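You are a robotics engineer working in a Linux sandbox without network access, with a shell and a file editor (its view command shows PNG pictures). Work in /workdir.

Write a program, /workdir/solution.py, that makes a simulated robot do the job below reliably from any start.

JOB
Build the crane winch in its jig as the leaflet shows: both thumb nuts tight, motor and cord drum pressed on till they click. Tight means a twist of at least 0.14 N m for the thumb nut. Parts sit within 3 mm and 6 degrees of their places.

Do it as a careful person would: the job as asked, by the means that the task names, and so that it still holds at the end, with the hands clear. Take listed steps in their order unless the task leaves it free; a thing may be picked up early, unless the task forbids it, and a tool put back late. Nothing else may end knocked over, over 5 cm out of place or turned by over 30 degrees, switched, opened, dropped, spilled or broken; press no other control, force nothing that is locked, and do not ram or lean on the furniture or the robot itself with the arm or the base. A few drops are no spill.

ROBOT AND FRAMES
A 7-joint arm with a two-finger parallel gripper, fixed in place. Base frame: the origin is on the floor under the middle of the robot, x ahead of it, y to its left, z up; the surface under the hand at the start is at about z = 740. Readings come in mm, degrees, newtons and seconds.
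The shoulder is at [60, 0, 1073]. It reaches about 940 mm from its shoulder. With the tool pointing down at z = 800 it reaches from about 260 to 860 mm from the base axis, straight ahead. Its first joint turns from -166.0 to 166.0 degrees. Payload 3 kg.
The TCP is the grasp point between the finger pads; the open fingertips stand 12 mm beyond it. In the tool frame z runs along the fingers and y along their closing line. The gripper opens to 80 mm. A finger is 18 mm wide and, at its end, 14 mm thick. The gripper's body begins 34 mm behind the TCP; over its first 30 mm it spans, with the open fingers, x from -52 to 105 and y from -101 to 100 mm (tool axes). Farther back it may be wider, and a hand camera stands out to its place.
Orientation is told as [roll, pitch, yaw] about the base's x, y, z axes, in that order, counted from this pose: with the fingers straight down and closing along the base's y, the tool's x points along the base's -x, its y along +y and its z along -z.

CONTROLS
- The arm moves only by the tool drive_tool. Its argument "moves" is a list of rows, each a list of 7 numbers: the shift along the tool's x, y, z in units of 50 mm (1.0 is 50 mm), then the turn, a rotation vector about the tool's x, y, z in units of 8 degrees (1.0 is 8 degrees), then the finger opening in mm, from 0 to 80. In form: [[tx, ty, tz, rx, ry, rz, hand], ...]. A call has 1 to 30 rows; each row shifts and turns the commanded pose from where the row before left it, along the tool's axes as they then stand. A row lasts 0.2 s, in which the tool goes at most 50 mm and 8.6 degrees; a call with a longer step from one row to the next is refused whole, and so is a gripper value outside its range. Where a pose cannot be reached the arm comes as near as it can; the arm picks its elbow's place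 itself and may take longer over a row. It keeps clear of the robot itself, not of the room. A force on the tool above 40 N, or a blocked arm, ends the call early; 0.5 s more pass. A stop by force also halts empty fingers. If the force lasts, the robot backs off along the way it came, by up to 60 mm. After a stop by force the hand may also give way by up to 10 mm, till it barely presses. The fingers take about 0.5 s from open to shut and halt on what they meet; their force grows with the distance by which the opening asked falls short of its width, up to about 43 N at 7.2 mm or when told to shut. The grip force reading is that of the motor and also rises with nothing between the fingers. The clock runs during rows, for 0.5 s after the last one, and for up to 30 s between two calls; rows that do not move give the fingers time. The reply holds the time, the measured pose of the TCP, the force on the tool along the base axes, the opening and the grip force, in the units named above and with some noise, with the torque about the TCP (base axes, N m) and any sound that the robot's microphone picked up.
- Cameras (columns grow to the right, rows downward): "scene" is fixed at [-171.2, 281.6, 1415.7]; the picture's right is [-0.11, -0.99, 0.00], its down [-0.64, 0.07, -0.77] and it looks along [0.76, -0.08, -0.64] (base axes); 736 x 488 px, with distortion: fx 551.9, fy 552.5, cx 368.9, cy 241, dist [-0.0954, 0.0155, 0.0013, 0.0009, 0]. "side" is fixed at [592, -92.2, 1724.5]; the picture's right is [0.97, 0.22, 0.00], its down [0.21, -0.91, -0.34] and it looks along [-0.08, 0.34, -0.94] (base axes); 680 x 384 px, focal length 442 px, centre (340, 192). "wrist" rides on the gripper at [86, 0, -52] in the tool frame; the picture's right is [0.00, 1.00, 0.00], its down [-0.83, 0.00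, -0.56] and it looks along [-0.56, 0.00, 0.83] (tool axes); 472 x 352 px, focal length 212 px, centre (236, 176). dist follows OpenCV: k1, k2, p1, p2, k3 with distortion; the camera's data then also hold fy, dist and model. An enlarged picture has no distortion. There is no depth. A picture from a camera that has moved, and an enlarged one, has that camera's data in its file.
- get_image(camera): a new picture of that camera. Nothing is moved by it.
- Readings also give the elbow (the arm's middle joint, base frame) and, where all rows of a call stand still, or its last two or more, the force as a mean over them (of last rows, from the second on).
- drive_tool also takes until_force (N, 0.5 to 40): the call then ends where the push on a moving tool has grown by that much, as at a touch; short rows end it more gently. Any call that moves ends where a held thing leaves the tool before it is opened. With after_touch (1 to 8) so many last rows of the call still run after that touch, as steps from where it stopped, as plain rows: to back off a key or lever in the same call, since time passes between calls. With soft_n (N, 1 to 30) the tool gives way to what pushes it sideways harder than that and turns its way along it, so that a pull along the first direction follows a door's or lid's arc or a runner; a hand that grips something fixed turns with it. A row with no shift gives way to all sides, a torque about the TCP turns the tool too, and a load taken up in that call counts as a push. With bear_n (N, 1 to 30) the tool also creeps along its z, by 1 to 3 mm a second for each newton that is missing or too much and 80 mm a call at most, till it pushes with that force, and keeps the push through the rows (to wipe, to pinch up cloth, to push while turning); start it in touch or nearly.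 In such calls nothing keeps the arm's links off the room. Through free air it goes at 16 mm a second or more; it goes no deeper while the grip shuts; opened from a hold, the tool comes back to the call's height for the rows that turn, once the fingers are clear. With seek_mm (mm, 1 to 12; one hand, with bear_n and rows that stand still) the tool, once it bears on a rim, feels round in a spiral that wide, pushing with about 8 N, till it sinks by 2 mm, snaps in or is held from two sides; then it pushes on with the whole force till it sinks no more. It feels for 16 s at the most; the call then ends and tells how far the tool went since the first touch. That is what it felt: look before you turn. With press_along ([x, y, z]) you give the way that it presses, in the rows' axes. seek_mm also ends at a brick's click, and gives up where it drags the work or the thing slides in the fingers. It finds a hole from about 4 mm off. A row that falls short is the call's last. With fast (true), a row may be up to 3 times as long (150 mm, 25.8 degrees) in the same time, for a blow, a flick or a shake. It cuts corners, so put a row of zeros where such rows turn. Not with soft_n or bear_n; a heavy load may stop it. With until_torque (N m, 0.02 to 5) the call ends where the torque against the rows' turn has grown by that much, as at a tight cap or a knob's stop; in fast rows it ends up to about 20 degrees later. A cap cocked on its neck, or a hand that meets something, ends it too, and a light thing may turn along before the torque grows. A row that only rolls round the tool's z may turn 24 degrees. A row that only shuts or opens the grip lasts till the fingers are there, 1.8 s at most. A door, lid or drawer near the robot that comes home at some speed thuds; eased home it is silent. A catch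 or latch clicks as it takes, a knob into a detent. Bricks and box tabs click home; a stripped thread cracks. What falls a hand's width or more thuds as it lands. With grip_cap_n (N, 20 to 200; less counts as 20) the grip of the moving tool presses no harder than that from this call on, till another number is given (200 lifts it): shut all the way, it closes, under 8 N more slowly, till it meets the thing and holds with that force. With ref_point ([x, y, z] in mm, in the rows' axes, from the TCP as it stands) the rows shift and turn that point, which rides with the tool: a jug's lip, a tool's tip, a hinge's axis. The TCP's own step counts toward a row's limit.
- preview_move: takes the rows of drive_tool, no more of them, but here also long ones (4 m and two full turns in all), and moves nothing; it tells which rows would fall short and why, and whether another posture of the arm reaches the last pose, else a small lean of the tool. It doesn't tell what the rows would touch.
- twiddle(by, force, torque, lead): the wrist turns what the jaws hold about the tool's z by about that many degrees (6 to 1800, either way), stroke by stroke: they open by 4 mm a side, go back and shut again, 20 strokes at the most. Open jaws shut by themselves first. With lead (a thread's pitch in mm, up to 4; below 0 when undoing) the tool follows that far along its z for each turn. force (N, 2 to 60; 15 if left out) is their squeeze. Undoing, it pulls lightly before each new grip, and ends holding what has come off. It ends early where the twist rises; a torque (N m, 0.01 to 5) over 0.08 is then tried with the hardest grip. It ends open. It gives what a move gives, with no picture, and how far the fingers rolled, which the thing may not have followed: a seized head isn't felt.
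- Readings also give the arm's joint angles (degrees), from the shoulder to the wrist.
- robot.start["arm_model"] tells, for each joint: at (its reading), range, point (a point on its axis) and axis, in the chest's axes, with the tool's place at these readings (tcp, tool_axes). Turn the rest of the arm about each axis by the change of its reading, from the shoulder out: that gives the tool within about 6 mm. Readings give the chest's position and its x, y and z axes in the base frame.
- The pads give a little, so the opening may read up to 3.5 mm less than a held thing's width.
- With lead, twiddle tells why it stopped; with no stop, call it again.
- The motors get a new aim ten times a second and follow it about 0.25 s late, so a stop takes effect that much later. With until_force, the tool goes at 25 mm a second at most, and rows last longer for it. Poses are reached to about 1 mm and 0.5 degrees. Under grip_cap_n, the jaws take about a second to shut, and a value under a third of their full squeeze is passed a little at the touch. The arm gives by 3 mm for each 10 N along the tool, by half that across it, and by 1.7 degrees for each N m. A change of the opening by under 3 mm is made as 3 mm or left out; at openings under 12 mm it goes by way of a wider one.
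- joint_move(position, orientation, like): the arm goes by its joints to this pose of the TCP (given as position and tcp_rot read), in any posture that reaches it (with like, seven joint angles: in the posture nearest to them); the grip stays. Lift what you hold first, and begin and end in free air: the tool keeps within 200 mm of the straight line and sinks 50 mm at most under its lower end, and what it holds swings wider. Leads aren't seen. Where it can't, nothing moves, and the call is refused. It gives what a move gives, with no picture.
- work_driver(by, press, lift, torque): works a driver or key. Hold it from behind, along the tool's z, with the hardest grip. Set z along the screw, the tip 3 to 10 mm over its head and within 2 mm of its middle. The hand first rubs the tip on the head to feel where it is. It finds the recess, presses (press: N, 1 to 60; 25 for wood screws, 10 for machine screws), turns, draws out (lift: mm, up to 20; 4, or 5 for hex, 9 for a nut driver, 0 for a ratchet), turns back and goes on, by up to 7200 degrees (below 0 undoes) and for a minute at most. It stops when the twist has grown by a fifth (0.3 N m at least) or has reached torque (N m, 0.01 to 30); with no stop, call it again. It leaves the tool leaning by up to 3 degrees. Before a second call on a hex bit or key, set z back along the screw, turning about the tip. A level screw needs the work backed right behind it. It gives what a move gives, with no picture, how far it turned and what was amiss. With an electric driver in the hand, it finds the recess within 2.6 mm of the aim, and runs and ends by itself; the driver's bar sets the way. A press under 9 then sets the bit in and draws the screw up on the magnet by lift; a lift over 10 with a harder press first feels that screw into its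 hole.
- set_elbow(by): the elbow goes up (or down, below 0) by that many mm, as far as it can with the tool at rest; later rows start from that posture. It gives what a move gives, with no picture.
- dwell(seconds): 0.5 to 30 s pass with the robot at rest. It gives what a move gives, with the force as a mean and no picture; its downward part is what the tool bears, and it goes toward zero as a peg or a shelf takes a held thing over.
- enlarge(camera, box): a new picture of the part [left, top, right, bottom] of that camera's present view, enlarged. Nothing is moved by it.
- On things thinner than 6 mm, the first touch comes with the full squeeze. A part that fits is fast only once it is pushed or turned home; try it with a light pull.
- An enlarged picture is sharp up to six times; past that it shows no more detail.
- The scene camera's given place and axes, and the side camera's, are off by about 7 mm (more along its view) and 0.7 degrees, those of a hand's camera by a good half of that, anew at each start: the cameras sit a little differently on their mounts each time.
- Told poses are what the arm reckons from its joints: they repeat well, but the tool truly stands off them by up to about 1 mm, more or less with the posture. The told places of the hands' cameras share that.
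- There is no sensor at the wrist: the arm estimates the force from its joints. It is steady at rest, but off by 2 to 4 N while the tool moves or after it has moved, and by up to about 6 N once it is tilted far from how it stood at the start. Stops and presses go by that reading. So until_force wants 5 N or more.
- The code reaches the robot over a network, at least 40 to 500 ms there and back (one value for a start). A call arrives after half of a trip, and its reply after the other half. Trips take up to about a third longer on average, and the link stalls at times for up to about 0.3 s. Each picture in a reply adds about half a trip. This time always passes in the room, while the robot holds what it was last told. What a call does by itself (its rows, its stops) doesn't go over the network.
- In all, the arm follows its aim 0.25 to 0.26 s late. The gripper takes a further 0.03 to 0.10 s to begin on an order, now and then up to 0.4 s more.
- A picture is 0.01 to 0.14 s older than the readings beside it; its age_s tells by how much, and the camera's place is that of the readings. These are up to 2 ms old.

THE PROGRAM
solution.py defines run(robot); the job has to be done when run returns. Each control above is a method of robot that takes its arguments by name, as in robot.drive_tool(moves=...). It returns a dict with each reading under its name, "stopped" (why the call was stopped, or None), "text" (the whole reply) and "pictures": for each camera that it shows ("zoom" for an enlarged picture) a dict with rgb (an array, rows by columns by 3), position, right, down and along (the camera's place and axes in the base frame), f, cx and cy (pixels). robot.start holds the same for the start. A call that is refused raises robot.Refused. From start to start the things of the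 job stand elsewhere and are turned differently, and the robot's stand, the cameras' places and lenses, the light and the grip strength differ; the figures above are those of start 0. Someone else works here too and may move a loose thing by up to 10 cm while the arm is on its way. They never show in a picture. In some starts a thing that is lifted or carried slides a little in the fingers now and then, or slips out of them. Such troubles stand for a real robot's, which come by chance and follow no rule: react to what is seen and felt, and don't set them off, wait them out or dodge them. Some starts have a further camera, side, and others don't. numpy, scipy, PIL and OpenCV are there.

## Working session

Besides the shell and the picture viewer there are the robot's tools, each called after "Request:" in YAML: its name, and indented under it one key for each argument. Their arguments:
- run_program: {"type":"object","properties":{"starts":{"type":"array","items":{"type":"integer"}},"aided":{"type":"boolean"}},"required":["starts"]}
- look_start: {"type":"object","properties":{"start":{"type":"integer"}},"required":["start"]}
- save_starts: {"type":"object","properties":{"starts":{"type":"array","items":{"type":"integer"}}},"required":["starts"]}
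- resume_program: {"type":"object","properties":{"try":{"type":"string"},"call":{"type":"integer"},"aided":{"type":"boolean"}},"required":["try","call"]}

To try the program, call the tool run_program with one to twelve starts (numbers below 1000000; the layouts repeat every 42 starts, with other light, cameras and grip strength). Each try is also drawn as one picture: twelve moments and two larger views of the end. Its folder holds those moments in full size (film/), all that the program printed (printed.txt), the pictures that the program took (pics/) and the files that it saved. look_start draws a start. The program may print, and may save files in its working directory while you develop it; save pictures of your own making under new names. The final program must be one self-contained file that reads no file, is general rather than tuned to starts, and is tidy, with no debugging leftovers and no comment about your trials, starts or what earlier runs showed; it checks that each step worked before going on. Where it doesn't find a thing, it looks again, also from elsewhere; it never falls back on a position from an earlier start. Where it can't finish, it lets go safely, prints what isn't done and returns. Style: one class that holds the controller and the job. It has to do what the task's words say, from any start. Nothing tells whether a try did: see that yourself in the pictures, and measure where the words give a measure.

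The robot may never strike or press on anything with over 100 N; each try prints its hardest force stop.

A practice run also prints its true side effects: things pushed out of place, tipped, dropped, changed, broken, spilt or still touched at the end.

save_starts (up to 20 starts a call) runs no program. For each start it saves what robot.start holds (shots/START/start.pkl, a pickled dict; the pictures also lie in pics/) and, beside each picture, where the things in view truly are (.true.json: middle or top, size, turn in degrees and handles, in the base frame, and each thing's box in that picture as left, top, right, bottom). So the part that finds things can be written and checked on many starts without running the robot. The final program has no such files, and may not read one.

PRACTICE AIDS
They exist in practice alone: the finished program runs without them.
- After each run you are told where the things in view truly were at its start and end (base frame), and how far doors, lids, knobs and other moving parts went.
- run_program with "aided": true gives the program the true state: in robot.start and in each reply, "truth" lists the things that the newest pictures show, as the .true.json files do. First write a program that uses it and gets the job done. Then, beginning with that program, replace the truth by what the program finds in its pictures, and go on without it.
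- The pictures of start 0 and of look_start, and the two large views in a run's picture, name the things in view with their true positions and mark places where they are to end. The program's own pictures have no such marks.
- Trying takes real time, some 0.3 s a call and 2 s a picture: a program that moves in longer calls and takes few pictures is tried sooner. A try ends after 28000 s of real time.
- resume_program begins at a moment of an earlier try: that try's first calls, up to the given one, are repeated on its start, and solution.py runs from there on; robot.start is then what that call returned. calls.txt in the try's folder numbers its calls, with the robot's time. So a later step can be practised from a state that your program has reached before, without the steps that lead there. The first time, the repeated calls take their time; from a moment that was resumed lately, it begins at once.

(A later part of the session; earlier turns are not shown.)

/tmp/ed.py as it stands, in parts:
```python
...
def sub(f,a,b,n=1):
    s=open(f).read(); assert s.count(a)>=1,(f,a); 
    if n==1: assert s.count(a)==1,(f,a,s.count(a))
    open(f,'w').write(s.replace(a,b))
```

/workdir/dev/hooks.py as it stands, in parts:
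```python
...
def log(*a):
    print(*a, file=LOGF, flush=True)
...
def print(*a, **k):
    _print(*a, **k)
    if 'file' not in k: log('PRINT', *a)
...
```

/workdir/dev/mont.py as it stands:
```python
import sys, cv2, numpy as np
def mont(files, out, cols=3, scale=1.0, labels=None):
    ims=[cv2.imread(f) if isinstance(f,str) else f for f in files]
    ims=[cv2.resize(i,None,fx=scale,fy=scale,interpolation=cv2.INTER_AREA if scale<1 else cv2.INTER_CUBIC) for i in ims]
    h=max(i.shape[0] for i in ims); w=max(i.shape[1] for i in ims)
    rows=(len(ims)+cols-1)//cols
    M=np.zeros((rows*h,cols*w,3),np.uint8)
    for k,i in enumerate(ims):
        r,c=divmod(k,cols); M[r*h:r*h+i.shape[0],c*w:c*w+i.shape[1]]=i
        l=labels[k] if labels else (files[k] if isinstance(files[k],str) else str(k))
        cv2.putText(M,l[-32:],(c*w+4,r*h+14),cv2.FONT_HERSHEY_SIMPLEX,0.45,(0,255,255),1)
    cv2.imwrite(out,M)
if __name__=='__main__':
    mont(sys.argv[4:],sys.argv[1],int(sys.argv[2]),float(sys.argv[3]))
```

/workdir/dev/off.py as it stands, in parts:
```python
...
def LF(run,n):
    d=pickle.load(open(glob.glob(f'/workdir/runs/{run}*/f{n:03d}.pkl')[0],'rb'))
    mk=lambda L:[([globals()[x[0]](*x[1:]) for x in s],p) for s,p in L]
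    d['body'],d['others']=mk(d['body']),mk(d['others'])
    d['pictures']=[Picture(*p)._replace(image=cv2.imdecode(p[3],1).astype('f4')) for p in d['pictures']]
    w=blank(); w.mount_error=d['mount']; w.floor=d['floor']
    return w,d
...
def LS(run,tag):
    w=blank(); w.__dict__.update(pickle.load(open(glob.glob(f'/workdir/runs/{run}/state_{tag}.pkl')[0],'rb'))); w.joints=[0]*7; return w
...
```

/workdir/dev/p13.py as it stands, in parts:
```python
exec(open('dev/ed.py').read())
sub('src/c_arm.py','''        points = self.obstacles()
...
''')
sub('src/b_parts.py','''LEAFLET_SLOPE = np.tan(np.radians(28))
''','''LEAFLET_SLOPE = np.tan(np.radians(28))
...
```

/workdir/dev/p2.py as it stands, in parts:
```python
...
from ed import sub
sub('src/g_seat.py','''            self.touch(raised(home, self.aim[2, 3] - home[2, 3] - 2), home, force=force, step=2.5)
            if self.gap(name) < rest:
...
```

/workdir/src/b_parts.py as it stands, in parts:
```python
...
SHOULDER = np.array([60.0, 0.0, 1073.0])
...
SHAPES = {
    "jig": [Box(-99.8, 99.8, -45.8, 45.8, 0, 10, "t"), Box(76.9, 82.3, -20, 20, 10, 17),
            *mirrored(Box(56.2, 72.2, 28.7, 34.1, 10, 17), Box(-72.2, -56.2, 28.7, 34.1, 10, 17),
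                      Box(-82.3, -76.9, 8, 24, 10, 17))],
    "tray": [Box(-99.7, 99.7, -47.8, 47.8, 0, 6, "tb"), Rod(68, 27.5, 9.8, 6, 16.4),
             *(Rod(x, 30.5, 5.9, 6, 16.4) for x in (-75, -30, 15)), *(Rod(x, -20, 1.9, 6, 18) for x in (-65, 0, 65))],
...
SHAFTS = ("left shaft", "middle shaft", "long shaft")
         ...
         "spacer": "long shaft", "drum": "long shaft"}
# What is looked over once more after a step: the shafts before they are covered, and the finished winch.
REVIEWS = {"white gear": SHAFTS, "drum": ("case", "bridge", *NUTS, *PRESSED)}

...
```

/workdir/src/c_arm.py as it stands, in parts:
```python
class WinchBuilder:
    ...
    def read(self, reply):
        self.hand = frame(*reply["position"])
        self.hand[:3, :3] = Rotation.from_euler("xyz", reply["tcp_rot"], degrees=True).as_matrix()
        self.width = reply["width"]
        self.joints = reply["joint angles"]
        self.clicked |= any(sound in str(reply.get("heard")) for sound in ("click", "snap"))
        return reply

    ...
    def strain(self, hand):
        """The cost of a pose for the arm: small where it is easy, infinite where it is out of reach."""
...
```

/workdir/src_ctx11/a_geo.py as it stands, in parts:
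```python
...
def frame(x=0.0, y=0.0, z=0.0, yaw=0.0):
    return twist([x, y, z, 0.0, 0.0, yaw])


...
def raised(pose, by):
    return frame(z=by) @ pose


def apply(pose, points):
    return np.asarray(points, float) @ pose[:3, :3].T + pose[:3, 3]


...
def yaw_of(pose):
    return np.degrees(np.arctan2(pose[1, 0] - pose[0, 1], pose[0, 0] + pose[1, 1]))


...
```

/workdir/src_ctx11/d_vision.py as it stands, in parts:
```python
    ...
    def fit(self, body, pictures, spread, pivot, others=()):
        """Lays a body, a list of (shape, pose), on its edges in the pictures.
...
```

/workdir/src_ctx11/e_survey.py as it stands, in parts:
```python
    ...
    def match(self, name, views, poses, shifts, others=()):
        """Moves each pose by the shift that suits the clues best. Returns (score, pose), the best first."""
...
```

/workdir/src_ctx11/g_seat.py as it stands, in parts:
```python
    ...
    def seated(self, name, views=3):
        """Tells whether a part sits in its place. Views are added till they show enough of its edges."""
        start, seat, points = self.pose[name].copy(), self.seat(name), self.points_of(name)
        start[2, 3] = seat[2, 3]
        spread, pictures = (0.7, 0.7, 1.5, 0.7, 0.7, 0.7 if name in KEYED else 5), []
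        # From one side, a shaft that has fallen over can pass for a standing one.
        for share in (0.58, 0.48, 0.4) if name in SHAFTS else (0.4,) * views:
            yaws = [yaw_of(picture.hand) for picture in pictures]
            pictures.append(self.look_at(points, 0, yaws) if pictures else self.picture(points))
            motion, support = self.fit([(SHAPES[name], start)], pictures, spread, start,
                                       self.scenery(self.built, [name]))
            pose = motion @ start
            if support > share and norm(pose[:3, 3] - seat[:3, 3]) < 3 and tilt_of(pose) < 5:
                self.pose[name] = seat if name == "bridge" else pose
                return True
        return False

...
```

View /workdir/dev/v1.png

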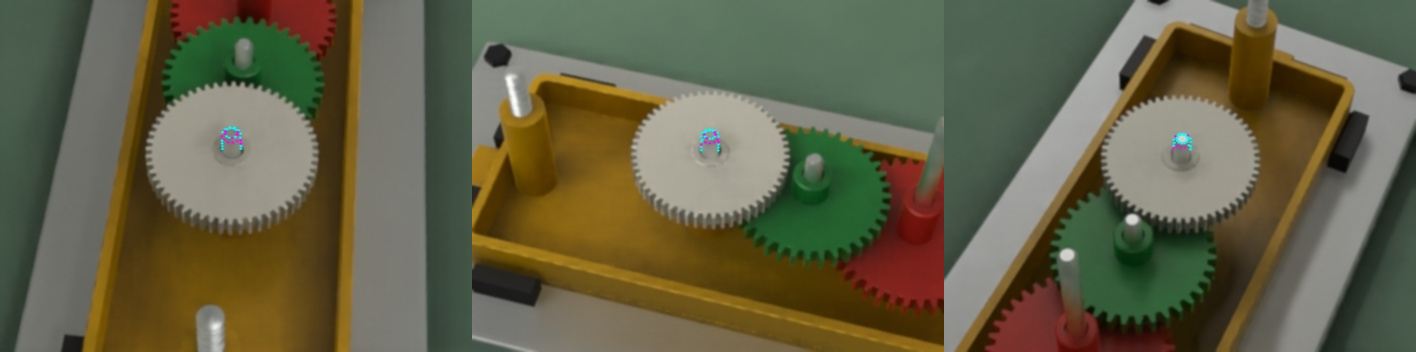

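```bash
cd /workdir; cat dev/off.py | head -60
```

```text
# offline harness
import sys,pickle,glob,json,time
sys.path.insert(0,'/workdir/dev')
from mont import mont
import os
src=''.join(open(f).read() for f in sorted(glob.glob('/workdir/src/[a-y]_*.py')))
if 'class WinchBuilder' not in src: src=src.replace('    # ------------------------------------------------------------------ pictures','class WinchBuilder:\n    #',1)
exec(compile(src,'winch','exec'))
def blank():
    w=WinchBuilder.__new__(WinchBuilder); w.mount_error=np.eye(4); w.pose={}; w.random=np.random.default_rng(0); w.width=80; w.held=None
    return w
def LP(w,run,n):
    f=glob.glob(f'/workdir/runs/{run}/v{n:03d}_*.pkl')[0]
    p,r=pickle.load(open(f,'rb')); w.width=r['width']; return w.develop(p)
def overlay(w,pic,body,others=(),k=1.5):
    im=cv2.resize(np.clip(pic.image,0,255).astype('u1')[...,::-1],None,fx=k,fy=k,interpolation=cv2.INTER_CUBIC)
    uv,n,_,_=w.edges(pic,body,others,np.eye(4))
    if len(uv):
        off,cl=w.nearest_edges(pic.image,uv,n,1.5)
        for a,o,c in zip(uv,off,cl):
            cv2.circle(im,tuple(np.round(((a+.5)*k-.5)*16).astype(int)),13,(255,255,0) if abs(o)<1 and c>.4 else (255,0,255),-1,cv2.LINE_AA,4)
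    return im[::-1,::-1].copy()
def truth(s):
    out={}
    for f in glob.glob(f'/workdir/shots/{s}/pics/*.true.json'):
        for t in json.load(open(f))['things']: out[(t['name'],tuple(t['centre']))]=t
    return list(out.values())
def LF(run,n):
    d=pickle.load(open(glob.glob(f'/workdir/runs/{run}*/f{n:03d}.pkl')[0],'rb'))
    mk=lambda L:[([globals()[x[0]](*x[1:]) for x in s],p) for s,p in L]
    d['body'],d['others']=mk(d['body']),mk(d['others'])
    d['pictures']=[Picture(*p)._replace(image=cv2.imdecode(p[3],1).astype('f4')) for p in d['pictures']]
    w=blank(); w.mount_error=d['mount']; w.floor=d['floor']
    return w,d
def refine(cases,make,P,spread,sd=0.4,quiet=False,show=None,hunt=True):
    """cases: list of (w,picture,pose,others); make(P)->shape; joint LSQ of P and each pose."""
    P=dict(P); P0=dict(P); keys=list(P); spread=np.maximum(spread,1e-4); n=len(keys)
    poses=[(w.fit([(make(P),T)],[p],spread,T,o)[0] if hunt else np.eye(4))@T for w,p,T,o in cases]
    for reach in (4,3,3,2,2,1.5,1.5):
        A=np.diag(np.r_[[sd**-2.]*n,np.tile(spread**-2,len(cases))]); 
        g=np.r_[[(P0[k]-P[k])/sd**2 for k in keys],np.concatenate([-untwist(inv(c[2])@T)/spread**2 for c,T in zip(cases,poses)])]; qs=[]
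        for i,((w,p,_,o),T) in enumerate(zip(cases,poses)):
            uv,nr,sl,sc=w.edges(p,[(make(P),T)],o,T); J=np.zeros((len(uv),len(g)))
            for j,k in enumerate(keys):
                u2=w.edges(p,[(make({**P,k:P[k]+1e-7}),T)],o,T)[0]
                if len(u2)==len(uv): J[:,j]=((u2-uv)*nr).sum(1)/1e-7
            J[:,n+6*i:n+6*i+6]=np.einsum('ni,nij->nj',nr,sl)
            off,cl=w.nearest_edges(p.image,uv,nr,reach); wt=cl/(1+(off/(.5*reach))**2)**2/1.0
            A+=(J.T*wt)@J; g+=(J.T*wt)@off; qs.append(round(float((cl*(abs(off)<1)).mean()),2))
        x=np.linalg.solve(A,g)
        for j,k in enumerate(keys): P[k]+=x[j]
        poses=[T@twist(x[n+6*i:n+6*i+6]) for i,T in enumerate(poses)]
    s=np.sqrt(np.diag(inv(A)))
    print(' '.join(f'{k}={P[k]:.2f}({s[j]:.2f})' for j,k in enumerate(keys)),'q',qs)
    if not quiet:
        for c,T in zip(cases,poses): print('    ',np.round(untwist(inv(c[0].floor)@T),2).tolist())
    if show is not None: show+= [overlay(w,p,[(make(P),T)],o,1) for (w,p,_,o),T in zip(cases,poses)]
    return P
def case_of(run,n,fitted=True,i=0,pic=-1):
    w,d=LF(run,n); return (w,d['pictures'][pic],(d['motion'] if fitted else np.eye(4))@d['body'][i][1],d['others'])
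```

```bash
cd /workdir; cat > dev/t5.py <<'EOF'
exec(open('dev/off.py').read())
import re,collections
D=collections.defaultdict(list)
sp=(0.7,0.7,1.5,0.7,0.7,5)
for d in sorted(glob.glob('runs/04[023]_*')):
    L=open(d+'/log.txt').read().split('\n'); run=d[5:]; after=False; ctx=''; done=set()
    for l in L:
        if l.startswith('>> '): ctx=l[3:].strip()
        if l.startswith('=== STATE white gear'): after=True
        m=re.match(r'\s+fit(\d+) (.*) q=([\d.]+)',l)
        if not m: continue
        if after and ctx.startswith('seated') and 'shaft' in ctx and ctx not in done:
            done.add(ctx); D['true '+ctx[7:]].append(float(m[3]))
        if ctx in('pick white gear','pick green gear') and m[2]==ctx[5:] and ctx not in done:
            done.add(ctx)
            w,dd=LF(run,int(m[1])); g=dd['motion']@dd['body'][0][1]; s=raised(g,-8.6)
            _,q=w.fit([(SHAPES['left shaft'],s)],dd['pictures'],sp,s,[(dd['body'][0][0],g)])
            D['false '+ctx[5:]].append(round(q,2))
for k,v in D.items(): print(k,np.sort(v).tolist())
EOF
python dev/t5.py
```

```text
false green gear [0.27, 0.29, 0.31, 0.32, 0.32, 0.32, 0.33, 0.33, 0.34, 0.35, 0.35, 0.35, 0.36, 0.36, 0.38, 0.38, 0.39, 0.39, 0.39, 0.4, 0.4, 0.41, 0.41, 0.41, 0.41, 0.42, 0.42, 0.43, 0.43, 0.43, 0.43, 0.44, 0.45, 0.45, 0.5, 0.5]
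false white gear [0.28, 0.31, 0.31, 0.32, 0.32, 0.32, 0.32, 0.33, 0.33, 0.34, 0.34, 0.34, 0.34, 0.34, 0.35, 0.36, 0.36, 0.36, 0.36, 0.37, 0.38, 0.38, 0.38, 0.38, 0.39, 0.39, 0.4, 0.4, 0.4, 0.41, 0.41, 0.42, 0.42, 0.42, 0.42, 0.47]
true left shaft [0.49, 0.5, 0.53, 0.56, 0.6, 0.62, 0.63, 0.64, 0.65, 0.67, 0.67, 0.7, 0.71, 0.72, 0.72, 0.72, 0.72, 0.73, 0.74, 0.74, 0.74, 0.74, 0.75, 0.76, 0.76, 0.77, 0.77, 0.77, 0.77, 0.78, 0.78, 0.81, 0.81, 0.81, 0.82, 0.82]
true middle shaft [0.66, 0.67, 0.69, 0.69, 0.7, 0.71, 0.71, 0.72, 0.72, 0.72, 0.72, 0.73, 0.74, 0.75, 0.75, 0.75, 0.76, 0.76, 0.77, 0.77, 0.78, 0.78, 0.78, 0.8, 0.8, 0.8, 0.8, 0.8, 0.8, 0.81, 0.81, 0.84, 0.84, 0.84, 0.86]
true long shaft [0.26, 0.71, 0.78, 0.79, 0.8, 0.81, 0.81, 0.81, 0.82, 0.82, 0.82, 0.83, 0.83, 0.83, 0.83, 0.83, 0.83, 0.84, 0.84, 0.84, 0.84, 0.84, 0.84, 0.84, 0.85, 0.85, 0.85, 0.86, 0.86, 0.86, 0.87, 0.87, 0.88, 0.88, 0.89]
```

```bash
cd /workdir; cat > dev/p14.py <<'EOF'
exec(open('dev/ed.py').read())
sub('src/b_parts.py','''REVIEWS = {"white gear": SHAFTS,''','''REVIEWS = {"green gear": SHAFTS,''')
sub('src/b_parts.py','''# What is looked over once more after a step: the shafts before they are covered, and the finished winch.''','''# What is looked over once more after a step: the shafts while they still show well, and the finished winch.''')
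sub('src/g_seat.py','''        for share in (0.58, 0.48, 0.4) if name in SHAFTS else (0.4,) * views:''','''        for share in (0.58, 0.48, 0.4) if name in SHAFTS and name not in self.built else (0.4,) * views:''')
EOF
python dev/p14.py; dev/sum.sh 043 700; python dev/qs.py 043 | grep seated
```

```text
== 043_start169: 402 762.4 s en | The winch is built.
    grip33.6; insert case  gap -0.1 x3; reach#209; insert motor  gap 1.6 x3
== 043_start174: 374 820.4 s en | The winch is built.
    grip31.3
== 043_start176: 352 646.7 s en | The winch is built.
    grip33.7
== 043_start177: 388 721.1 s en | The winch is built.
    grip31.7; search drum#349
== 043_start178: 379 854.8 s en | The winch is built.
    grip25.5
== 043_start179: 392 788.1 s en | The winch is built.
    grip28.5; STOP#28:row 11: LEFT; the case slipped out of the fingers.#28; comb case#30; FOUND case at [-59.5, -0.6, 37.9] tilt 4.0 yaw 0
== 043_start180: 446 1124.5 s e | The winch is built.
    grip24.9; STOP#328:row 4: LEFT; the motor slipped out of the fingers.#328; comb motor#330; FOUND motor at [305.7, 45.5, 24.5] tilt 0.0 yaw -11; STOP#354:row 3: LEFT; the motor slipped out of the fingers.#354; comb motor#356; FOUND motor at [286.2, 43.1, 24.3] tilt 0.0 yaw -7
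== 043_start181: 175 371.4 s dr | Not done: left shaft, bridge, left nut, right nut, motor, spacer, drum.
    grip25.2
== 043_start182: 449 864.3 s en | The winch is built.
    grip31.8; STOP#70:row 6: LEFT; the middle shaft slipped out of the fingers.#70; comb middle shaft#72; FOUND middle shaft at [180.3, 13.7, 8.0] tilt 90.0 yaw -2; the middle shaft has to be gripped anew.#91; put_down#91; comb middle shaft#96; FOUND middle shaft at [106.2, -150.8, 1.9] tilt 90.0 yaw -16; the middle shaft has to be gripped anew.#108; put_down#108; comb middle shaft#114; FOUND middle shaft at [106.1, -148.2, 17.8] tilt 0.0 yaw -130; the bridge is not where it was.#230; search bridge#232
== 043_start184: 371 711.4 s en | The winch is built.
    grip36.9; the right nut is not where it was.#249; search right nut#251
== 043_start186: 398 778.8 s en | The winch is built.
    search case#19; grip42.6; reach#293; reach#294; reach#297; reach#298; STOP#360:row 7: LEFT; the drum slipped out of the fingers.#360; comb drum#362; FOUND drum at [66.2, -89.2, 11.7] tilt 0.0 yaw 147
== 043_start210: 416 849.2 s en | The winch is built.
    grip42.3; STOP#50:row 4: LEFT; the left shaft slipped out of the fingers.#50; comb left shaft#52; FOUND left shaft at [190.4, 94.0, 8.4] tilt 90.0 yaw 31; the left shaft lies where it cannot be gripped well.#70; put_down#70; comb left shaft#75; FOUND left shaft at [108.8, -115.3, 2.1] tilt 90.0 yaw -92; the left shaft has to be gripped anew.#87; put_down#87; comb left shaft#92; FOUND left shaft at [106.2, -118.5, 17.5] tilt 0.0 yaw -139
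seated bridge       n= 22 low [0.66 0.67 0.68 0.7 ] med 0.77
seated case         n= 23 low [0.68 0.68 0.69 0.71] med 0.81
seated drum         n= 22 low [0.55 0.58 0.59 0.59] med 0.62
seated green gear   n= 12 low [0.72 0.73 0.75 0.77] med 0.8
seated left nut     n= 44 low [0.7  0.7  0.71 0.73] med 0.87
seated long shaft   n= 23 low [0.7  0.7  0.71 0.73] med 0.81
seated motor        n= 22 low [0.62 0.63 0.65 0.65] med 0.7
seated red gear     n= 12 low [0.75 0.77 0.77 0.78] med 0.81
seated shaft        n= 52 low [0.36 0.37 0.49 0.53] med 0.72
seated spacer       n= 11 low [0.6 0.6 0.6 0.6] med 0.7
seated white gear   n= 12 low [0.87 0.88 0.88 0.88] med 0.91
```

```bash
cd /workdir; grep -n -B3 -A3 'out of reach' runs/043_start186/log.txt | cut -c1-260 | head -50; echo; grep -n -B3 -A3 'out of reach' runs/043_start169/log.txt | cut -c1-260 | head -20; sed -n '/>> tighten left nut/,/<< tighten left/p' runs/043_start180/log.txt | tail -22 | cut -c1-230
```

```text
489-=== STATE right nut after call 292
490->> mount motor
491->> pick motor
492:#293 t626 drive n30  p [185.04, 9.43, 111.5] [-0.2, 20.3, 95.1] F [0.9, 1.5, -0.6] T -0.19 w 30.7 g 0.0 j3/7 -2.7 -39.6  {'out of reach, approached as far as the arm can': 'row 14 (row 14: the arm is stretched; short by 4.0 mm and 2.'}
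493:#294 t627 drive n16  p [187.59, 7.75, 110.4] [-0.1, 21.0, 97.7] F [1.9, 1.7, -1.4] T -0.17 w 30.7 g 0.1 j3/7 -4.7 -42.3  {'out of reach, approached as far as the arm can': 'row 1 (row 1: the arm is stretched; short by 6.0 mm and 3.0 '}
494-   fit123 tray+motor q=0.70 d [-0.2, 0.36, -0.27, -0.0, -0.0, 0.22] at [240.25, -8.23, -0.16] -0.1 tilt 0.0
495-   fit124 motor q=0.65 d [-0.17, 0.71, 0.41, 0.0, 0.0, -0.31] at [308.12, 19.89, 8.25] -0.4 tilt 0.0
496:#297 t628 drive n16  p [191.06, 7.97, 110.4] [-0.3, 21.7, 100.9] F [-2.7, 3.8, -1.4] T 0.02 w 30.7 g 0.1 j3/7 -5.0 -45.5  {'out of reach, approached as far as the arm can': 'row 1 (row 1: the arm is stretched; short by 5.0 mm and 3.0 '}
497:#298 t630 drive n15  p [198.34, 6.93, 107.2] [-0.2, 23.1, 106.9] F [-1.6, 2.8, -3.5] T -0.01 w 30.7 g 0.1 j3/7 -5.9 -51.0  {'out of reach, approached as far as the arm can': 'row 2 (row 2: the arm is stretched; short by 10.0 mm and 6.0'}
498-   fit125 tray+motor q=0.64 d [-0.26, 0.28, 0.22, 0.0, 0.0, -0.08] at [239.99, -7.95, 0.06] -0.2 tilt 0.0
499-   fit126 motor q=0.65 d [-0.33, 0.52, 0.15, 0.0, 0.0, -0.14] at [307.74, 19.88, 8.21] -0.3 tilt 0.0
500-#301 t634 drive n15  p [299.7, 20.0, 85.4] [0.0, 40.1, 180.0] F [-1.4, 2.7, -1.4] T -0.33 w 30.7 g 0.1 j3/7 -18.2 -100.6  

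376-=== STATE bridge after call 208
377->> mount left nut
378->> pick left nut
379:#209 t366 drive n10  p [-46.2, -207.08, 69.4] [0.2, 0.2, 180.1] F [1.7, -0.5, 2.4] T -0.02 w 35.4 g 0.1 j3/7 90.0 -141.9  {'out of reach, approached as far as the arm can': 'row 8 (row 8: joint 4 at its end (1 is at the shoulder); sho'}
380-#210 t368 drive n3  p [-46.1, -205.98, 53.8] [-0.4, 0.0, 180.1] F [0.1, 0.2, 2.3] T 0.03 w 35.4 g 0.0 j3/7 109.0 -174.6  
381-   fit117 left nut q=0.84 d [2.97, -0.27, 0.54, -0.0, 0.0, -4.21] at [-43.03, -206.27, 0.54] -4.2 tilt 0.0
382-#212 t370 drive n2  p [-42.8, -205.57, 34.5] [-0.4, 0.0, 175.9] F [0.4, 0.0, 1.7] T 0.01 w 35.4 g 0.1 j3/7 117.3 -176.1  
#239 t544 drive n6  p [-65.59, 0.83, 64.5] [0.4, 0.1, -165.2] F [1.6, 0.3, 1.2] T 0.12 w 28.1 g 0.0 j3/7 25.5 -87.8  
#240 t546 drive n3  p [-65.69, 0.73, 64.6] [0.4, 0.1, -165.2] F [1.6, 0.3, 1.3] T 0.14 w 19.2 g 24.8 j3/7 25.5 -87.7  
#241 t549 drive n7 {'until_torque': 0.3} p [-65.79, 0.33, 64.8] [0.2, 0.2, 168.7] F [0.8, -0.4, 0.0] T 0.04 w 19.2 g 25.0 j3/7 21.2 -64.5 stopped in row 7: the torque grew by the amount asked; the commanded p 
#242 t551 drive n3  p [-65.79, 0.33, 64.8] [0.2, 0.2, 168.7] F [1.0, 0.1, 0.0] T 0.12 w 28.1 g 0.1 j3/7 21.2 -64.6  
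#243 t553 drive n6  p [-66.19, 1.43, 64.9] [0.0, 0.0, -165.3] F [1.0, -0.7, 1.2] T 0.23 w 28.1 g 0.0 j3/7 26.5 -87.0  
#244 t555 drive n3  p [-66.19, 1.23, 65.2] [0.1, 0.0, -165.3] F [0.5, -2.5, 2.5] T 0.2 w 19.2 g 24.9 j3/7 26.5 -87.0  
#245 t558 drive n7 {'until_torque': 0.3} p [-65.89, 0.63, 65.4] [0.4, -0.1, 165.2] F [2.1, -1.5, 4.1] T 0.26 w 19.2 g 25.3 j3/7 21.7 -61.4  
#246 t560 drive n3  p [-65.39, 1.43, 65.3] [0.4, -0.1, 164.7] F [0.8, 0.7, 1.6] T 0.12 w 28.1 g 0.0 j3/7 21.6 -60.9  
#247 t562 drive n6  p [-65.59, 1.03, 65.0] [0.3, 0.1, -165.2] F [0.1, 0.3, 0.8] T 0.3 w 28.1 g 0.1 j3/7 26.1 -87.2  
#248 t564 drive n3  p [-65.59, 1.03, 65.0] [0.3, 0.1, -165.3] F [-0.1, -0.3, 0.7] T 0.28 w 19.2 g 25.0 j3/7 26.1 -87.2  
#249 t566 drive n7 {'until_torque': 0.17} p [-65.89, 0.63, 65.3] [0.4, 0.2, 165.0] F [0.6, -2.7, 2.3] T 0.21 w 19.2 g 24.8 j3/7 21.2 -61.1  
#250 t568 drive n3  p [-65.99, 1.63, 64.6] [0.4, 0.2, 164.9] F [0.9, -0.5, 2.5] T 0.17 w 28.1 g 0.0 j3/7 21.2 -61.0  
#251 t570 drive n6  p [-66.29, 1.33, 64.8] [0.3, 0.0, -165.3] F [0.8, 0.4, 0.7] T 0.23 w 28.1 g 0.1 j3/7 27.1 -86.7  
#252 t572 drive n3  p [-66.29, 1.33, 64.8] [0.2, 0.0, -165.3] F [0.6, 0.1, 0.5] T 0.21 w 19.2 g 25.5 j3/7 27.1 -86.6  
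#253 t575 drive n7 {'until_torque': 0.17} p [-66.09, 0.73, 65.0] [0.5, 0.0, 164.9] F [1.1, -3.4, 1.1] T 0.24 w 19.2 g 24.9 j3/7 20.9 -61.5  
#254 t577 drive n3  p [-65.69, 1.63, 65.0] [0.0, 0.1, 164.9] F [1.4, 0.1, 0.3] T 0.15 w 28.1 g 0.2 j3/7 20.7 -61.1  
#255 t579 drive n6  p [-65.69, 1.63, 65.3] [0.2, -0.2, -165.1] F [0.9, 0.0, 0.1] T 0.17 w 28.1 g 0.1 j3/7 26.9 -87.4  
#256 t581 drive n3  p [-65.69, 1.33, 65.4] [0.1, -0.2, -165.1] F [0.2, -0.7, 2.7] T 0.17 w 19.2 g 25.1 j3/7 26.9 -87.4  
#257 t583 drive n7 {'until_torque': 0.17} p [-65.69, 0.43, 65.2] [0.2, 0.0, -178.8] F [2.4, -1.7, 1.4] T 0.2 w 18.9 g 25.4 j3/7 24.5 -75.0 stopped in row 4: the torque grew by the amount asked; the commanded p 
#258 t585 drive n3  p [-65.69, 0.43, 65.2] [0.2, 0.0, -178.7] F [2.3, -1.0, 1.3] T 0.28 w 27.8 g 0.1 j3/7 24.5 -75.1  
#259 t586 drive n5  p [-65.39, 0.93, 110.2] [0.2, 0.0, -178.7] F [0.6, -0.2, -0.1] T 0.12 w 27.8 g 0.1 j3/7 28.3 -77.7  
<< tighten left nut  
```

```bash
cd /workdir; grep -H 'out of reach' runs/03[5-9]*/log.txt runs/04*/log.txt | sed 's/runs\///; s/\/log.txt//; s/ F \[.*\] T .* j3\/7/ j/; s/{.out of reach, approached as far as the arm can.://' | cut -c1-200; sed -n 484,506p runs/043_start186/log.txt | cut -c1-200
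```

```text
036_start1:#158 t300 drive n30  p [-253.96, -223.41, 180.2] [-0.3, 13.0, 183.7] j -59.2 -24.9   "row 17 (row 17: the arm would meet the robot's body; short b"}
036_start1:#160 t301 drive n15  p [-253.66, -223.41, 180.4] [-0.3, 13.1, 183.6] j -59.1 -24.8   "row 1 (row 1: the arm would meet the robot's body; short by "}
036_start1:#219 t442 drive n30  p [-115.56, -221.55, 181.1] [-0.2, 12.7, 157.3] j 81.3 -123.8   'row 19 (row 19: joint 2, 4 at its end (1 is at the shoulder)'}
036_start1:#221 t445 drive n14  p [-112.57, -219.24, 176.5] [2.5, 10.5, 171.5] j 81.9 -139.7   'row 1 (row 1: joint 2, 4 at its end (1 is at the shoulder); '}
036_start1:#227 t463 drive n18  p [-114.79, -210.25, 178.9] [-0.3, 5.2, 137.6] j -62.1 -17.4   "row 11 (row 11: the arm would meet the robot's body; short b"}
036_start1:#228 t464 drive n8  p [-114.89, -210.35, 179.1] [-0.3, 5.2, 137.5] j -62.0 -17.3   "row 1 (row 1: the arm would meet the robot's body; short by "}
036_start45:#160 t372 drive n12  p [-348.22, -193.39, 177.5] [-0.2, 30.1, -139.9] j 118.4 -44.1   "row 10 (row 10: the arm would meet the robot's body; short b"}
036_start45:#161 t373 drive n4  p [-348.52, -193.49, 177.3] [-0.1, 30.0, -139.9] j 118.3 -44.2   "row 1 (row 1: the arm would meet the robot's body; short by "}
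036_start5:#271 t605 drive n28  p [138.23, 170.82, 179.5] [0.1, 15.1, 116.4] j 22.6 -44.1   'row 12 (row 12: the arm is stretched; short by 2.0 mm and 4.'}
036_start5:#272 t606 drive n16  p [131.95, 168.19, 178.7] [-0.1, 15.0, 108.6] j 1.4 -39.8   'row 2 (row 2: the arm is stretched; short by 6.0 mm and 8.0 '}
036_start57:#291 t714 drive n27  p [124.8, 134.78, 176.3] [0.0, 18.8, 165.2] j -1.9 -97.4   'row 10 (row 10: the arm is stretched; short by 5.0 mm and 7.'}
036_start57:#292 t714 drive n17  p [120.71, 133.05, 176.2] [0.0, 18.2, 162.1] j -1.8 -95.1   'row 1 (row 1: the arm is stretched; short by 2.0 mm and 3.0 '}
039_start102:#345 t680 drive n30  p [280.76, -16.03, 190.1] [0.3, 9.1, 123.7] j -19.1 -79.5   'row 12 (row 12: the arm is stretched; short by 1.0 mm and 7.'}
039_start102:#366 t775 drive n30  p [287.68, -11.92, 191.1] [-0.1, 9.5, 134.8] j 2.9 -86.2   'row 10 (row 10: the arm is stretched; short by 1.0 mm and 4.'}
039_start102:#367 t776 drive n20  p [283.94, -13.83, 189.8] [-0.1, 9.0, 127.5] j -1.6 -80.0   'row 2 (row 2: the arm is stretched; short by 1.0 mm and 7.0 '}
039_start102:#369 t807 drive n22  p [282.17, -15.6, 188.7] [0.0, 8.0, 124.7] j -5.4 -78.5   'row 1 (row 1: the arm is stretched; short by 2.0 mm and 3.0 '}
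039_start102:#398 t914 drive n27  p [263.21, -10.53, 187.1] [-0.5, 22.4, 125.4] j -13.6 -75.0   'row 7 (row 7: the arm is stretched; short by 0.0 mm and 6.0 '}
039_start102:#399 t915 drive n20  p [261.87, -11.31, 187.8] [-0.4, 22.0, 123.9] j -14.4 -73.7   'row 1 (row 1: the arm is stretched; short by 1.0 mm and 5.0 '}
039_start102:#401 t935 drive n22  p [261.52, -13.51, 187.5] [-0.3, 20.4, 121.3] j -14.1 -71.8   'row 1 (row 1: the arm is stretched; short by 3.0 mm and 3.0 '}
039_start102:#402 t936 drive n18  p [261.17, -14.85, 183.6] [-0.3, 18.9, 118.8] j -13.6 -69.8   'row 1 (row 1: the arm is stretched; short by 4.0 mm and 3.0 '}
039_start102:#403 t937 drive n15  p [263.22, -16.05, 169.5] [-0.3, 14.3, 111.4] j -13.5 -64.0   'row 2 (row 2: the arm is stretched; short by 5.0 mm and 3.0 '}
039_start102:#409 t953 drive n22  p [265.43, -30.12, 188.0] [-0.1, 13.9, 102.1] j -13.3 -56.3   'row 11 (row 11: the arm is stretched; short by 4.0 mm and 6.'}
039_start102:#412 t958 drive n27  p [262.65, -10.25, 188.0] [-0.1, 22.7, 126.1] j -19.2 -76.3   'row 7 (row 7: the arm is stretched; short by 0.0 mm and 6.0 '}
039_start102:#413 t959 drive n20  p [261.52, -10.68, 188.4] [-0.2, 22.7, 125.1] j -19.2 -75.4   'row 1 (row 1: the arm is stretched; short by 0.0 mm and 6.0 '}
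039_start102:#444 t1083 drive n27  p [263.92, -9.26, 188.0] [-0.3, 22.8, 126.8] j -17.2 -76.7   'row 7 (row 7: the arm is stretched; short by 0.0 mm and 6.0 '}
039_start102:#445 t1084 drive n21  p [262.65, -10.11, 187.0] [-0.2, 22.5, 125.6] j -17.1 -75.6   'row 1 (row 1: the arm is stretched; short by 1.0 mm and 5.0 '}
039_start102:#454 t1120 drive n22  p [264.52, -32.59, 188.7] [0.1, 12.7, 96.0] j -12.6 -50.7   'row 10 (row 10: the arm is stretched; short by 5.0 mm and 7.'}
039_start102:#457 t1125 drive n27  p [264.27, -8.2, 187.6] [-0.1, 23.1, 128.0] j -14.4 -77.0   'row 6 (row 6: the arm is stretched; short by 2.0 mm and 3.0 '}
039_start102:#458 t1126 drive n21  p [263.5, -9.12, 187.2] [-0.1, 22.6, 127.1] j -14.2 -76.2   'row 1 (row 1: the arm is stretched; short by 1.0 mm and 5.0 '}
039_start102:#460 t1148 drive n23  p [262.65, -9.97, 187.2] [-0.1, 21.9, 125.8] j -15.3 -75.5   'row 1 (row 1: the arm is stretched; short by 2.0 mm and 4.0 '}
039_start102:#461 t1148 drive n19  p [261.8, -11.67, 183.1] [0.0, 20.4, 123.3] j -14.7 -73.5   'row 1 (row 1: the arm is stretched; short by 4.0 mm and 3.0 '}
039_start102:#462 t1149 drive n16  p [261.38, -13.51, 178.7] [-0.1, 18.8, 121.0] j -13.9 -72.0   'row 1 (row 1: the arm is stretched; short by 5.0 mm and 3.0 '}
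039_start102:#463 t1150 drive n30 {'until_force': 10} p [261.59, -15.56, 166.7] [0.4, 15.5, 115.3] j -13.4 -67.2   'row 4 (row 4: the arm is stretched; short by 5.0 mm and 2.0 '}
039_start102:#470 t1165 drive n27  p [262.86, -9.19, 187.3] [-0.3, 22.7, 126.1] j -16.2 -75.6   'row 7 (row 7: the arm is stretched; short by 0.0 mm and 6.0 '}
039_start102:#471 t1166 drive n20  p [261.38, -10.25, 187.7] [-0.4, 22.3, 124.9] j -18.4 -75.0   'row 1 (row 1: the arm is stretched; short by 1.0 mm and 6.0 '}
039_start102:#480 t1204 drive n22  p [265.15, -32.38, 188.0] [0.0, 11.9, 92.5] j -8.7 -46.9   'row 9 (row 9: the arm is stretched; short by 3.0 mm and 3.0 '}
039_start102:#483 t1210 drive n27  p [265.12, -8.62, 187.8] [0.0, 22.9, 128.3] j -17.4 -78.0   'row 6 (row 6: the arm is stretched; short by 1.0 mm and 3.0 '}
039_start102:#484 t1211 drive n21  p [263.92, -9.26, 188.0] [-0.1, 22.9, 127.3] j -17.8 -77.1   'row 1 (row 1: the arm is stretched; short by 1.0 mm and 5.0 '}
039_start102:#486 t1236 drive n23  p [263.5, -10.25, 188.4] [-0.1, 22.0, 126.1] j -17.5 -76.3   'row 1 (row 1: the arm is stretched; short by 2.0 mm and 5.0 '}
039_start102:#487 t1236 drive n19  p [262.79, -10.54, 186.2] [0.0, 21.6, 125.6] j -17.3 -75.8   'row 1 (row 1: the arm is stretched; short by 6.0 mm and 5.0 '}
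039_start102:#488 t1237 drive n17  p [262.86, -12.02, 184.1] [0.0, 21.1, 124.1] j -17.4 -74.7   'row 1 (row 1: the arm is stretched; short by 7.0 mm and 4.0 '}
039_start102:#489 t1238 drive n30 {'until_force': 10} p [261.73, -14.0, 180.6] [0.3, 19.7, 122.0] j -16.7 -73.1   'row 2 (row 2: the arm is stretched; short by 5.0 mm and 2.0 '}
039_start102:#494 t1248 drive n22  p [265.36, -30.47, 187.3] [-0.2, 13.1, 99.1] j -16.3 -54.1   'row 10 (row 10: the arm is stretched; short by 3.0 mm and 3.'}
039_start102:#497 t1254 drive n27  p [264.2, -7.42, 188.6] [-0.4, 23.1, 128.3] j -15.5 -77.9   'row 6 (row 6: the arm is stretched; short by 1.0 mm and 4.0 '}
039_start102:#498 t1255 drive n21  p [262.86, -8.48, 187.6] [-0.2, 23.2, 127.1] j -15.5 -76.4   'row 1 (row 1: the arm is stretched; short by 1.0 mm and 5.0 '}
039_start102:#500 t1276 drive n22  p [262.22, -9.26, 188.0] [-0.4, 22.4, 126.1] j -17.4 -76.3   'row 1 (row 1: the arm is stretched; short by 3.0 mm and 5.0 '}
039_start102:#501 t1277 drive n19  p [261.59, -11.74, 184.2] [0.1, 20.9, 123.7] j -16.8 -74.3   'row 1 (row 1: the arm is stretched; short by 4.0 mm and 3.0 '}
039_start102:#502 t1278 drive n16  p [262.3, -13.29, 175.1] [-0.3, 18.0, 118.7] j -16.1 -70.1   'row 2 (row 2: the arm is stretched; short by 9.0 mm and 6.0 '}
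039_start102:#511 t1300 drive n27  p [265.61, -7.56, 187.3] [-0.4, 23.3, 128.3] j -15.7 -77.6   'row 6 (row 6: the arm is stretched; short by 0.0 mm and 3.0 '}
039_start102:#512 t1300 drive n21  p [264.77, -7.99, 187.7] [-0.4, 22.8, 127.4] j -15.5 -76.9   'row 1 (row 1: the arm is stretched; short by 0.0 mm and 5.0 '}
039_start102:#514 t1321 drive n22  p [264.13, -9.05, 187.6] [-0.3, 22.1, 126.2] j -15.2 -75.9   'row 1 (row 1: the arm is stretched; short by 2.0 mm and 4.0 '}
039_start102:#515 t1322 drive n19  p [263.5, -10.68, 183.7] [-0.4, 20.6, 123.7] j -14.8 -74.0   'row 1 (row 1: the arm is stretched; short by 4.0 mm and 3.0 '}
039_start102:#516 t1323 drive n16  p [263.5, -13.5, 179.6] [-0.2, 19.2, 121.2] j -15.9 -72.2   'row 1 (row 1: the arm is stretched; short by 5.0 mm and 3.0 '}
039_start102:#517 t1324 drive n30 {'until_force': 10} p [262.37, -14.5, 171.5] [0.0, 16.9, 117.4] j -15.5 -69.2   'row 3 (row 3: the arm is stretched; short by 4.0 mm and 2.0 '}
039_start128:#526 t2379 drive n30  p [304.49, -34.51, 180.2] [0.0, 19.0, 38.9] j -31.5 3.0   'row 6 (row 6: the arm is stretched; short by 7.0 mm and 6.0 '}
039_start128:#528 t2381 drive n26  p [303.99, -35.15, 180.0] [0.0, 19.2, 39.6] j -31.4 2.2   'row 1 (row 1: the arm is stretched; short by 7.0 mm and 6.0 '}
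039_start129:#359 t875 drive n30  p [218.72, 63.0, 178.0] [0.0, 29.8, 4.9] j -10.5 42.0   'row 4 (row 4: the arm is stretched; short by 4.0 mm and 7.0 '}
039_start129:#360 t876 drive n27  p [217.22, 62.2, 177.0] [0.1, 29.9, 6.0] j -10.7 40.8   'row 1 (row 1: the arm is stretched; short by 5.0 mm and 7.0 '}
039_start91:#125 t243 drive n30  p [306.21, 47.04, 75.3] [-0.3, -0.6, 98.7] j -9.3 -56.7   'row 10 (row 10: the arm is stretched; short by 2.0 mm and 3.'}
039_start91:#127 t245 drive n21  p [305.01, 46.54, 74.9] [-0.3, 0.3, 105.1] j -7.6 -62.1   'row 2 (row 2: the arm is stretched; short by 2.0 mm and 7.0 '}
042_start183:#285 t563 drive n29  p [195.37, -3.6, 108.8] [-0.3, 19.5, 87.1] j -10.2 -35.0   'row 13 (row 13: the arm is stretched; short by 5.0 mm and 2.'}
042_start183:#286 t564 drive n15  p [198.62, -5.0, 108.6] [0.0, 20.2, 90.7] j -10.8 -38.6   'row 1 (row 1: the arm is stretched; short by 7.0 mm and 3.0 '}
042_start183:#289 t565 drive n16  p [201.39, -5.76, 108.2] [0.0, 20.3, 92.1] j -10.9 -40.1   'row 1 (row 1: the arm is stretched; short by 8.0 mm and 5.0 '}
042_start183:#290 t566 drive n15  p [205.14, -6.52, 108.2] [-0.2, 20.8, 95.0] j -11.2 -42.8   'row 1 (row 1: the arm is stretched; short by 6.0 mm and 3.0 '}
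042_start183:#293 t568 drive n15  p [208.82, -8.49, 108.0] [-0.2, 21.7, 98.3] j -11.7 -45.9   'row 1 (row 1: the arm is stretched; short by 7.0 mm and 3.0 '}
042_start183:#294 t569 drive n14  p [217.31, -9.72, 105.5] [-0.4, 23.0, 104.0] j -12.5 -51.2   'row 2 (row 2: the arm is stretched; short by 12.0 mm and 6.0'}
042_start183:#297 t571 drive n14  p [227.5, -10.52, 105.8] [-0.6, 24.5, 110.2] j -15.4 -57.2   'row 2 (row 2: the arm is stretched; short by 12.0 mm and 6.0'}
042_start186:#573 t1550 drive n29  p [195.18, 8.2, 109.3] [0.1, 22.5, 106.2] j -6.3 -50.5   'row 15 (row 15: the arm is stretched; short by 6.0 mm and 3.'}
043_start169:#209 t366 drive n10  p [-46.2, -207.08, 69.4] [0.2, 0.2, 180.1] j 90.0 -141.9   'row 8 (row 8: joint 4 at its end (1 is at the shoulder); sho'}
043_start186:#293 t626 drive n30  p [185.04, 9.43, 111.5] [-0.2, 20.3, 95.1] j -2.7 -39.6   'row 14 (row 14: the arm is stretched; short by 4.0 mm and 2.'}
043_start186:#294 t627 drive n16  p [187.59, 7.75, 110.4] [-0.1, 21.0, 97.7] j -4.7 -42.3   'row 1 (row 1: the arm is stretched; short by 6.0 mm and 3.0 '}
043_start186:#297 t628 drive n16  p [191.06, 7.97, 110.4] [-0.3, 21.7, 100.9] j -5.0 -45.5   'row 1 (row 1: the arm is stretched; short by 5.0 mm and 3.0 '}
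043_start186:#298 t630 drive n15  p [198.34, 6.93, 107.2] [-0.2, 23.1, 106.9] j -5.9 -51.0   'row 2 (row 2: the arm is stretched; short by 10.0 mm and 6.0'}
>> seated right nut
    TRUE moved thumb nut [66.3, 0.2, 52.4] yaw -116.8 tilt 0
   fit122 left nut q=0.89 d [-0.25, -0.14, 0.51, 0.12, -0.21, 3.19] at [66.06, 0.63, 47.17] 3.1 tilt 0.3
<< seated right nut True 
<< mount right nut  
=== STATE right nut after call 292
>> mount motor
>> pick motor
#293 t626 drive n30  p [185.04, 9.43, 111.5] [-0.2, 20.3, 95.1] F [0.9, 1.5, -0.6] T -0.19 w 30.7 g 0.0 j3/7 -2.7 -39.6  {'out of reach, approached as far as the arm can': 'row 14 (row 14: the arm is 
#294 t627 drive n16  p [187.59, 7.75, 110.4] [-0.1, 21.0, 97.7] F [1.9, 1.7, -1.4] T -0.17 w 30.7 g 0.1 j3/7 -4.7 -42.3  {'out of reach, approached as far as the arm can': 'row 1 (row 1: the arm is st
   fit123 tray+motor q=0.70 d [-0.2, 0.36, -0.27, -0.0, -0.0, 0.22] at [240.25, -8.23, -0.16] -0.1 tilt 0.0
   fit124 motor q=0.65 d [-0.17, 0.71, 0.41, 0.0, 0.0, -0.31] at [308.12, 19.89, 8.25] -0.4 tilt 0.0
#297 t628 drive n16  p [191.06, 7.97, 110.4] [-0.3, 21.7, 100.9] F [-2.7, 3.8, -1.4] T 0.02 w 30.7 g 0.1 j3/7 -5.0 -45.5  {'out of reach, approached as far as the arm can': 'row 1 (row 1: the arm is s
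#298 t630 drive n15  p [198.34, 6.93, 107.2] [-0.2, 23.1, 106.9] F [-1.6, 2.8, -3.5] T -0.01 w 30.7 g 0.1 j3/7 -5.9 -51.0  {'out of reach, approached as far as the arm can': 'row 2 (row 2: the arm is 
   fit125 tray+motor q=0.64 d [-0.26, 0.28, 0.22, 0.0, 0.0, -0.08] at [239.99, -7.95, 0.06] -0.2 tilt 0.0
   fit126 motor q=0.65 d [-0.33, 0.52, 0.15, 0.0, 0.0, -0.14] at [307.74, 19.88, 8.21] -0.3 tilt 0.0
#301 t634 drive n15  p [299.7, 20.0, 85.4] [0.0, 40.1, 180.0] F [-1.4, 2.7, -1.4] T -0.33 w 30.7 g 0.1 j3/7 -18.2 -100.6  
   fit127 tray+motor q=0.57 d [-0.74, -0.08, -0.19, 0.0, 0.0, 0.15] at [239.25, -8.02, -0.13] -0.0 tilt 0.0
   fit128 motor q=0.51 d [-0.4, 0.49, 0.21, -0.0, 0.0, -0.38] at [306.85, 19.94, 8.08] -0.4 tilt 0.0
#304 t636 drive n2  p [298.71, 20.42, 65.1] [-0.1, 40.2, 179.9] F [0.0, 1.4, -2.6] T -0.16 w 30.7 g 0.1 j3/7 -18.4 -99.5  
#305 t638 drive n6 {'until_force': 10} p [298.57, 20.28, 44.2] [0.0, 40.1, 179.9] F [-0.8, 3.8, -1.0] T -0.31 w 30.7 g 0.0 j3/7 -18.5 -98.7  
   fit129 motor q=0.50 d [-0.3, -0.04, -1.09, 0.0, 0.0, -0.41] at [306.55, 19.91, 6.99] -0.8 tilt 0.0
#307 t640 drive n3  p [298.49, 20.35, 44.5] [0.0, 40.1, 179.9] F [-0.4, 4.1, -0.5] T -0.35 w 13.9 g 42.8 j3/7 -18.5 -98.7  
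```

```bash
cd /workdir; grep -n 'def LS' -A12 dev/off.py; cat > dev/t6.py <<'EOF'
exec(open('dev/off.py').read())
import re
def pose(w,l):
    m=re.match(r'#\d+ .* p (\[.*?\]) (\[.*?\])',l); p,r=eval(m[1]),eval(m[2])
    h=frame(*apply(w.floor,p)); h[:3,:3]=Rotation.from_euler('xyz',[r[0],r[1],r[2]+yaw_of(w.floor)],degrees=True).as_matrix(); return h
def stretch(hand):
    flange = apply(hand, (0, 0, 207)) - SHOULDER
    out = flange - hand[:3, 2] * (flange @ hand[:3, 2])
    return norm(flange - 88 * out / norm(out)), norm(flange[:2])
if __name__=='__main__':
  for d in sorted(glob.glob('runs/03[6-9]_*')+glob.glob('runs/04*')):
    L=[l for l in open(d+'/log.txt') if 'out of reach' in l]
    if not L: continue
    w=LS(d[5:],'survey')
    print(d[5:],[(*np.round(stretch(pose(w,l))).astype(int).tolist(),round(float(w.strain(pose(w,l))),1)) for l in L[:6]])
EOF
python dev/t6.py
```

```text
61:def LS(run,tag):
62-    w=blank(); w.__dict__.update(pickle.load(open(glob.glob(f'/workdir/runs/{run}/state_{tag}.pkl')[0],'rb'))); w.joints=[0]*7; return w
63-def describe(w,name,h):
64-    P=inv(w.floor)@h
65-    return f'at {np.round(P[:3,3],1)} yaw {yaw_of(P):.0f} pitch {-np.degrees(np.arcsin(h[2,0])):.0f} roll {np.degrees(np.arcsin(h[2,1])):.0f} wrist {w.wrist(h):.0f} in-hand tilt {tilt_of(inv(h)@w.pose[name]):.0f}'
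036_start1 [(182, 260, 4.9), (182, 261, 4.8), (175, 254, 7.1), (174, 255, 7.4), (185, 264, 4.1), (184, 264, 4.1)]
036_start45 [(243, 330, 0.0), (244, 331, 0.0)]
036_start5 [(719, 803, inf), (719, 803, inf)]
036_start57 [(719, 806, inf), (719, 806, inf)]
039_start102 [(719, 804, inf), (719, 804, inf), (719, 805, inf), (718, 803, inf), (718, 804, inf), (719, 805, inf)]
039_start128 [(719, 798, inf), (719, 798, inf)]
039_start129 [(719, 799, inf), (719, 798, inf)]
039_start91 [(719, 805, inf), (719, 805, inf)]
042_start183 [(718, 803, inf), (719, 804, inf), (719, 804, inf), (719, 804, inf), (719, 804, inf), (719, 805, inf)]
042_start186 [(719, 804, inf)]
043_start169 [(203, 283, 0.6)]
043_start186 [(719, 804, inf), (719, 804, inf), (719, 804, inf), (719, 805, inf)]
```

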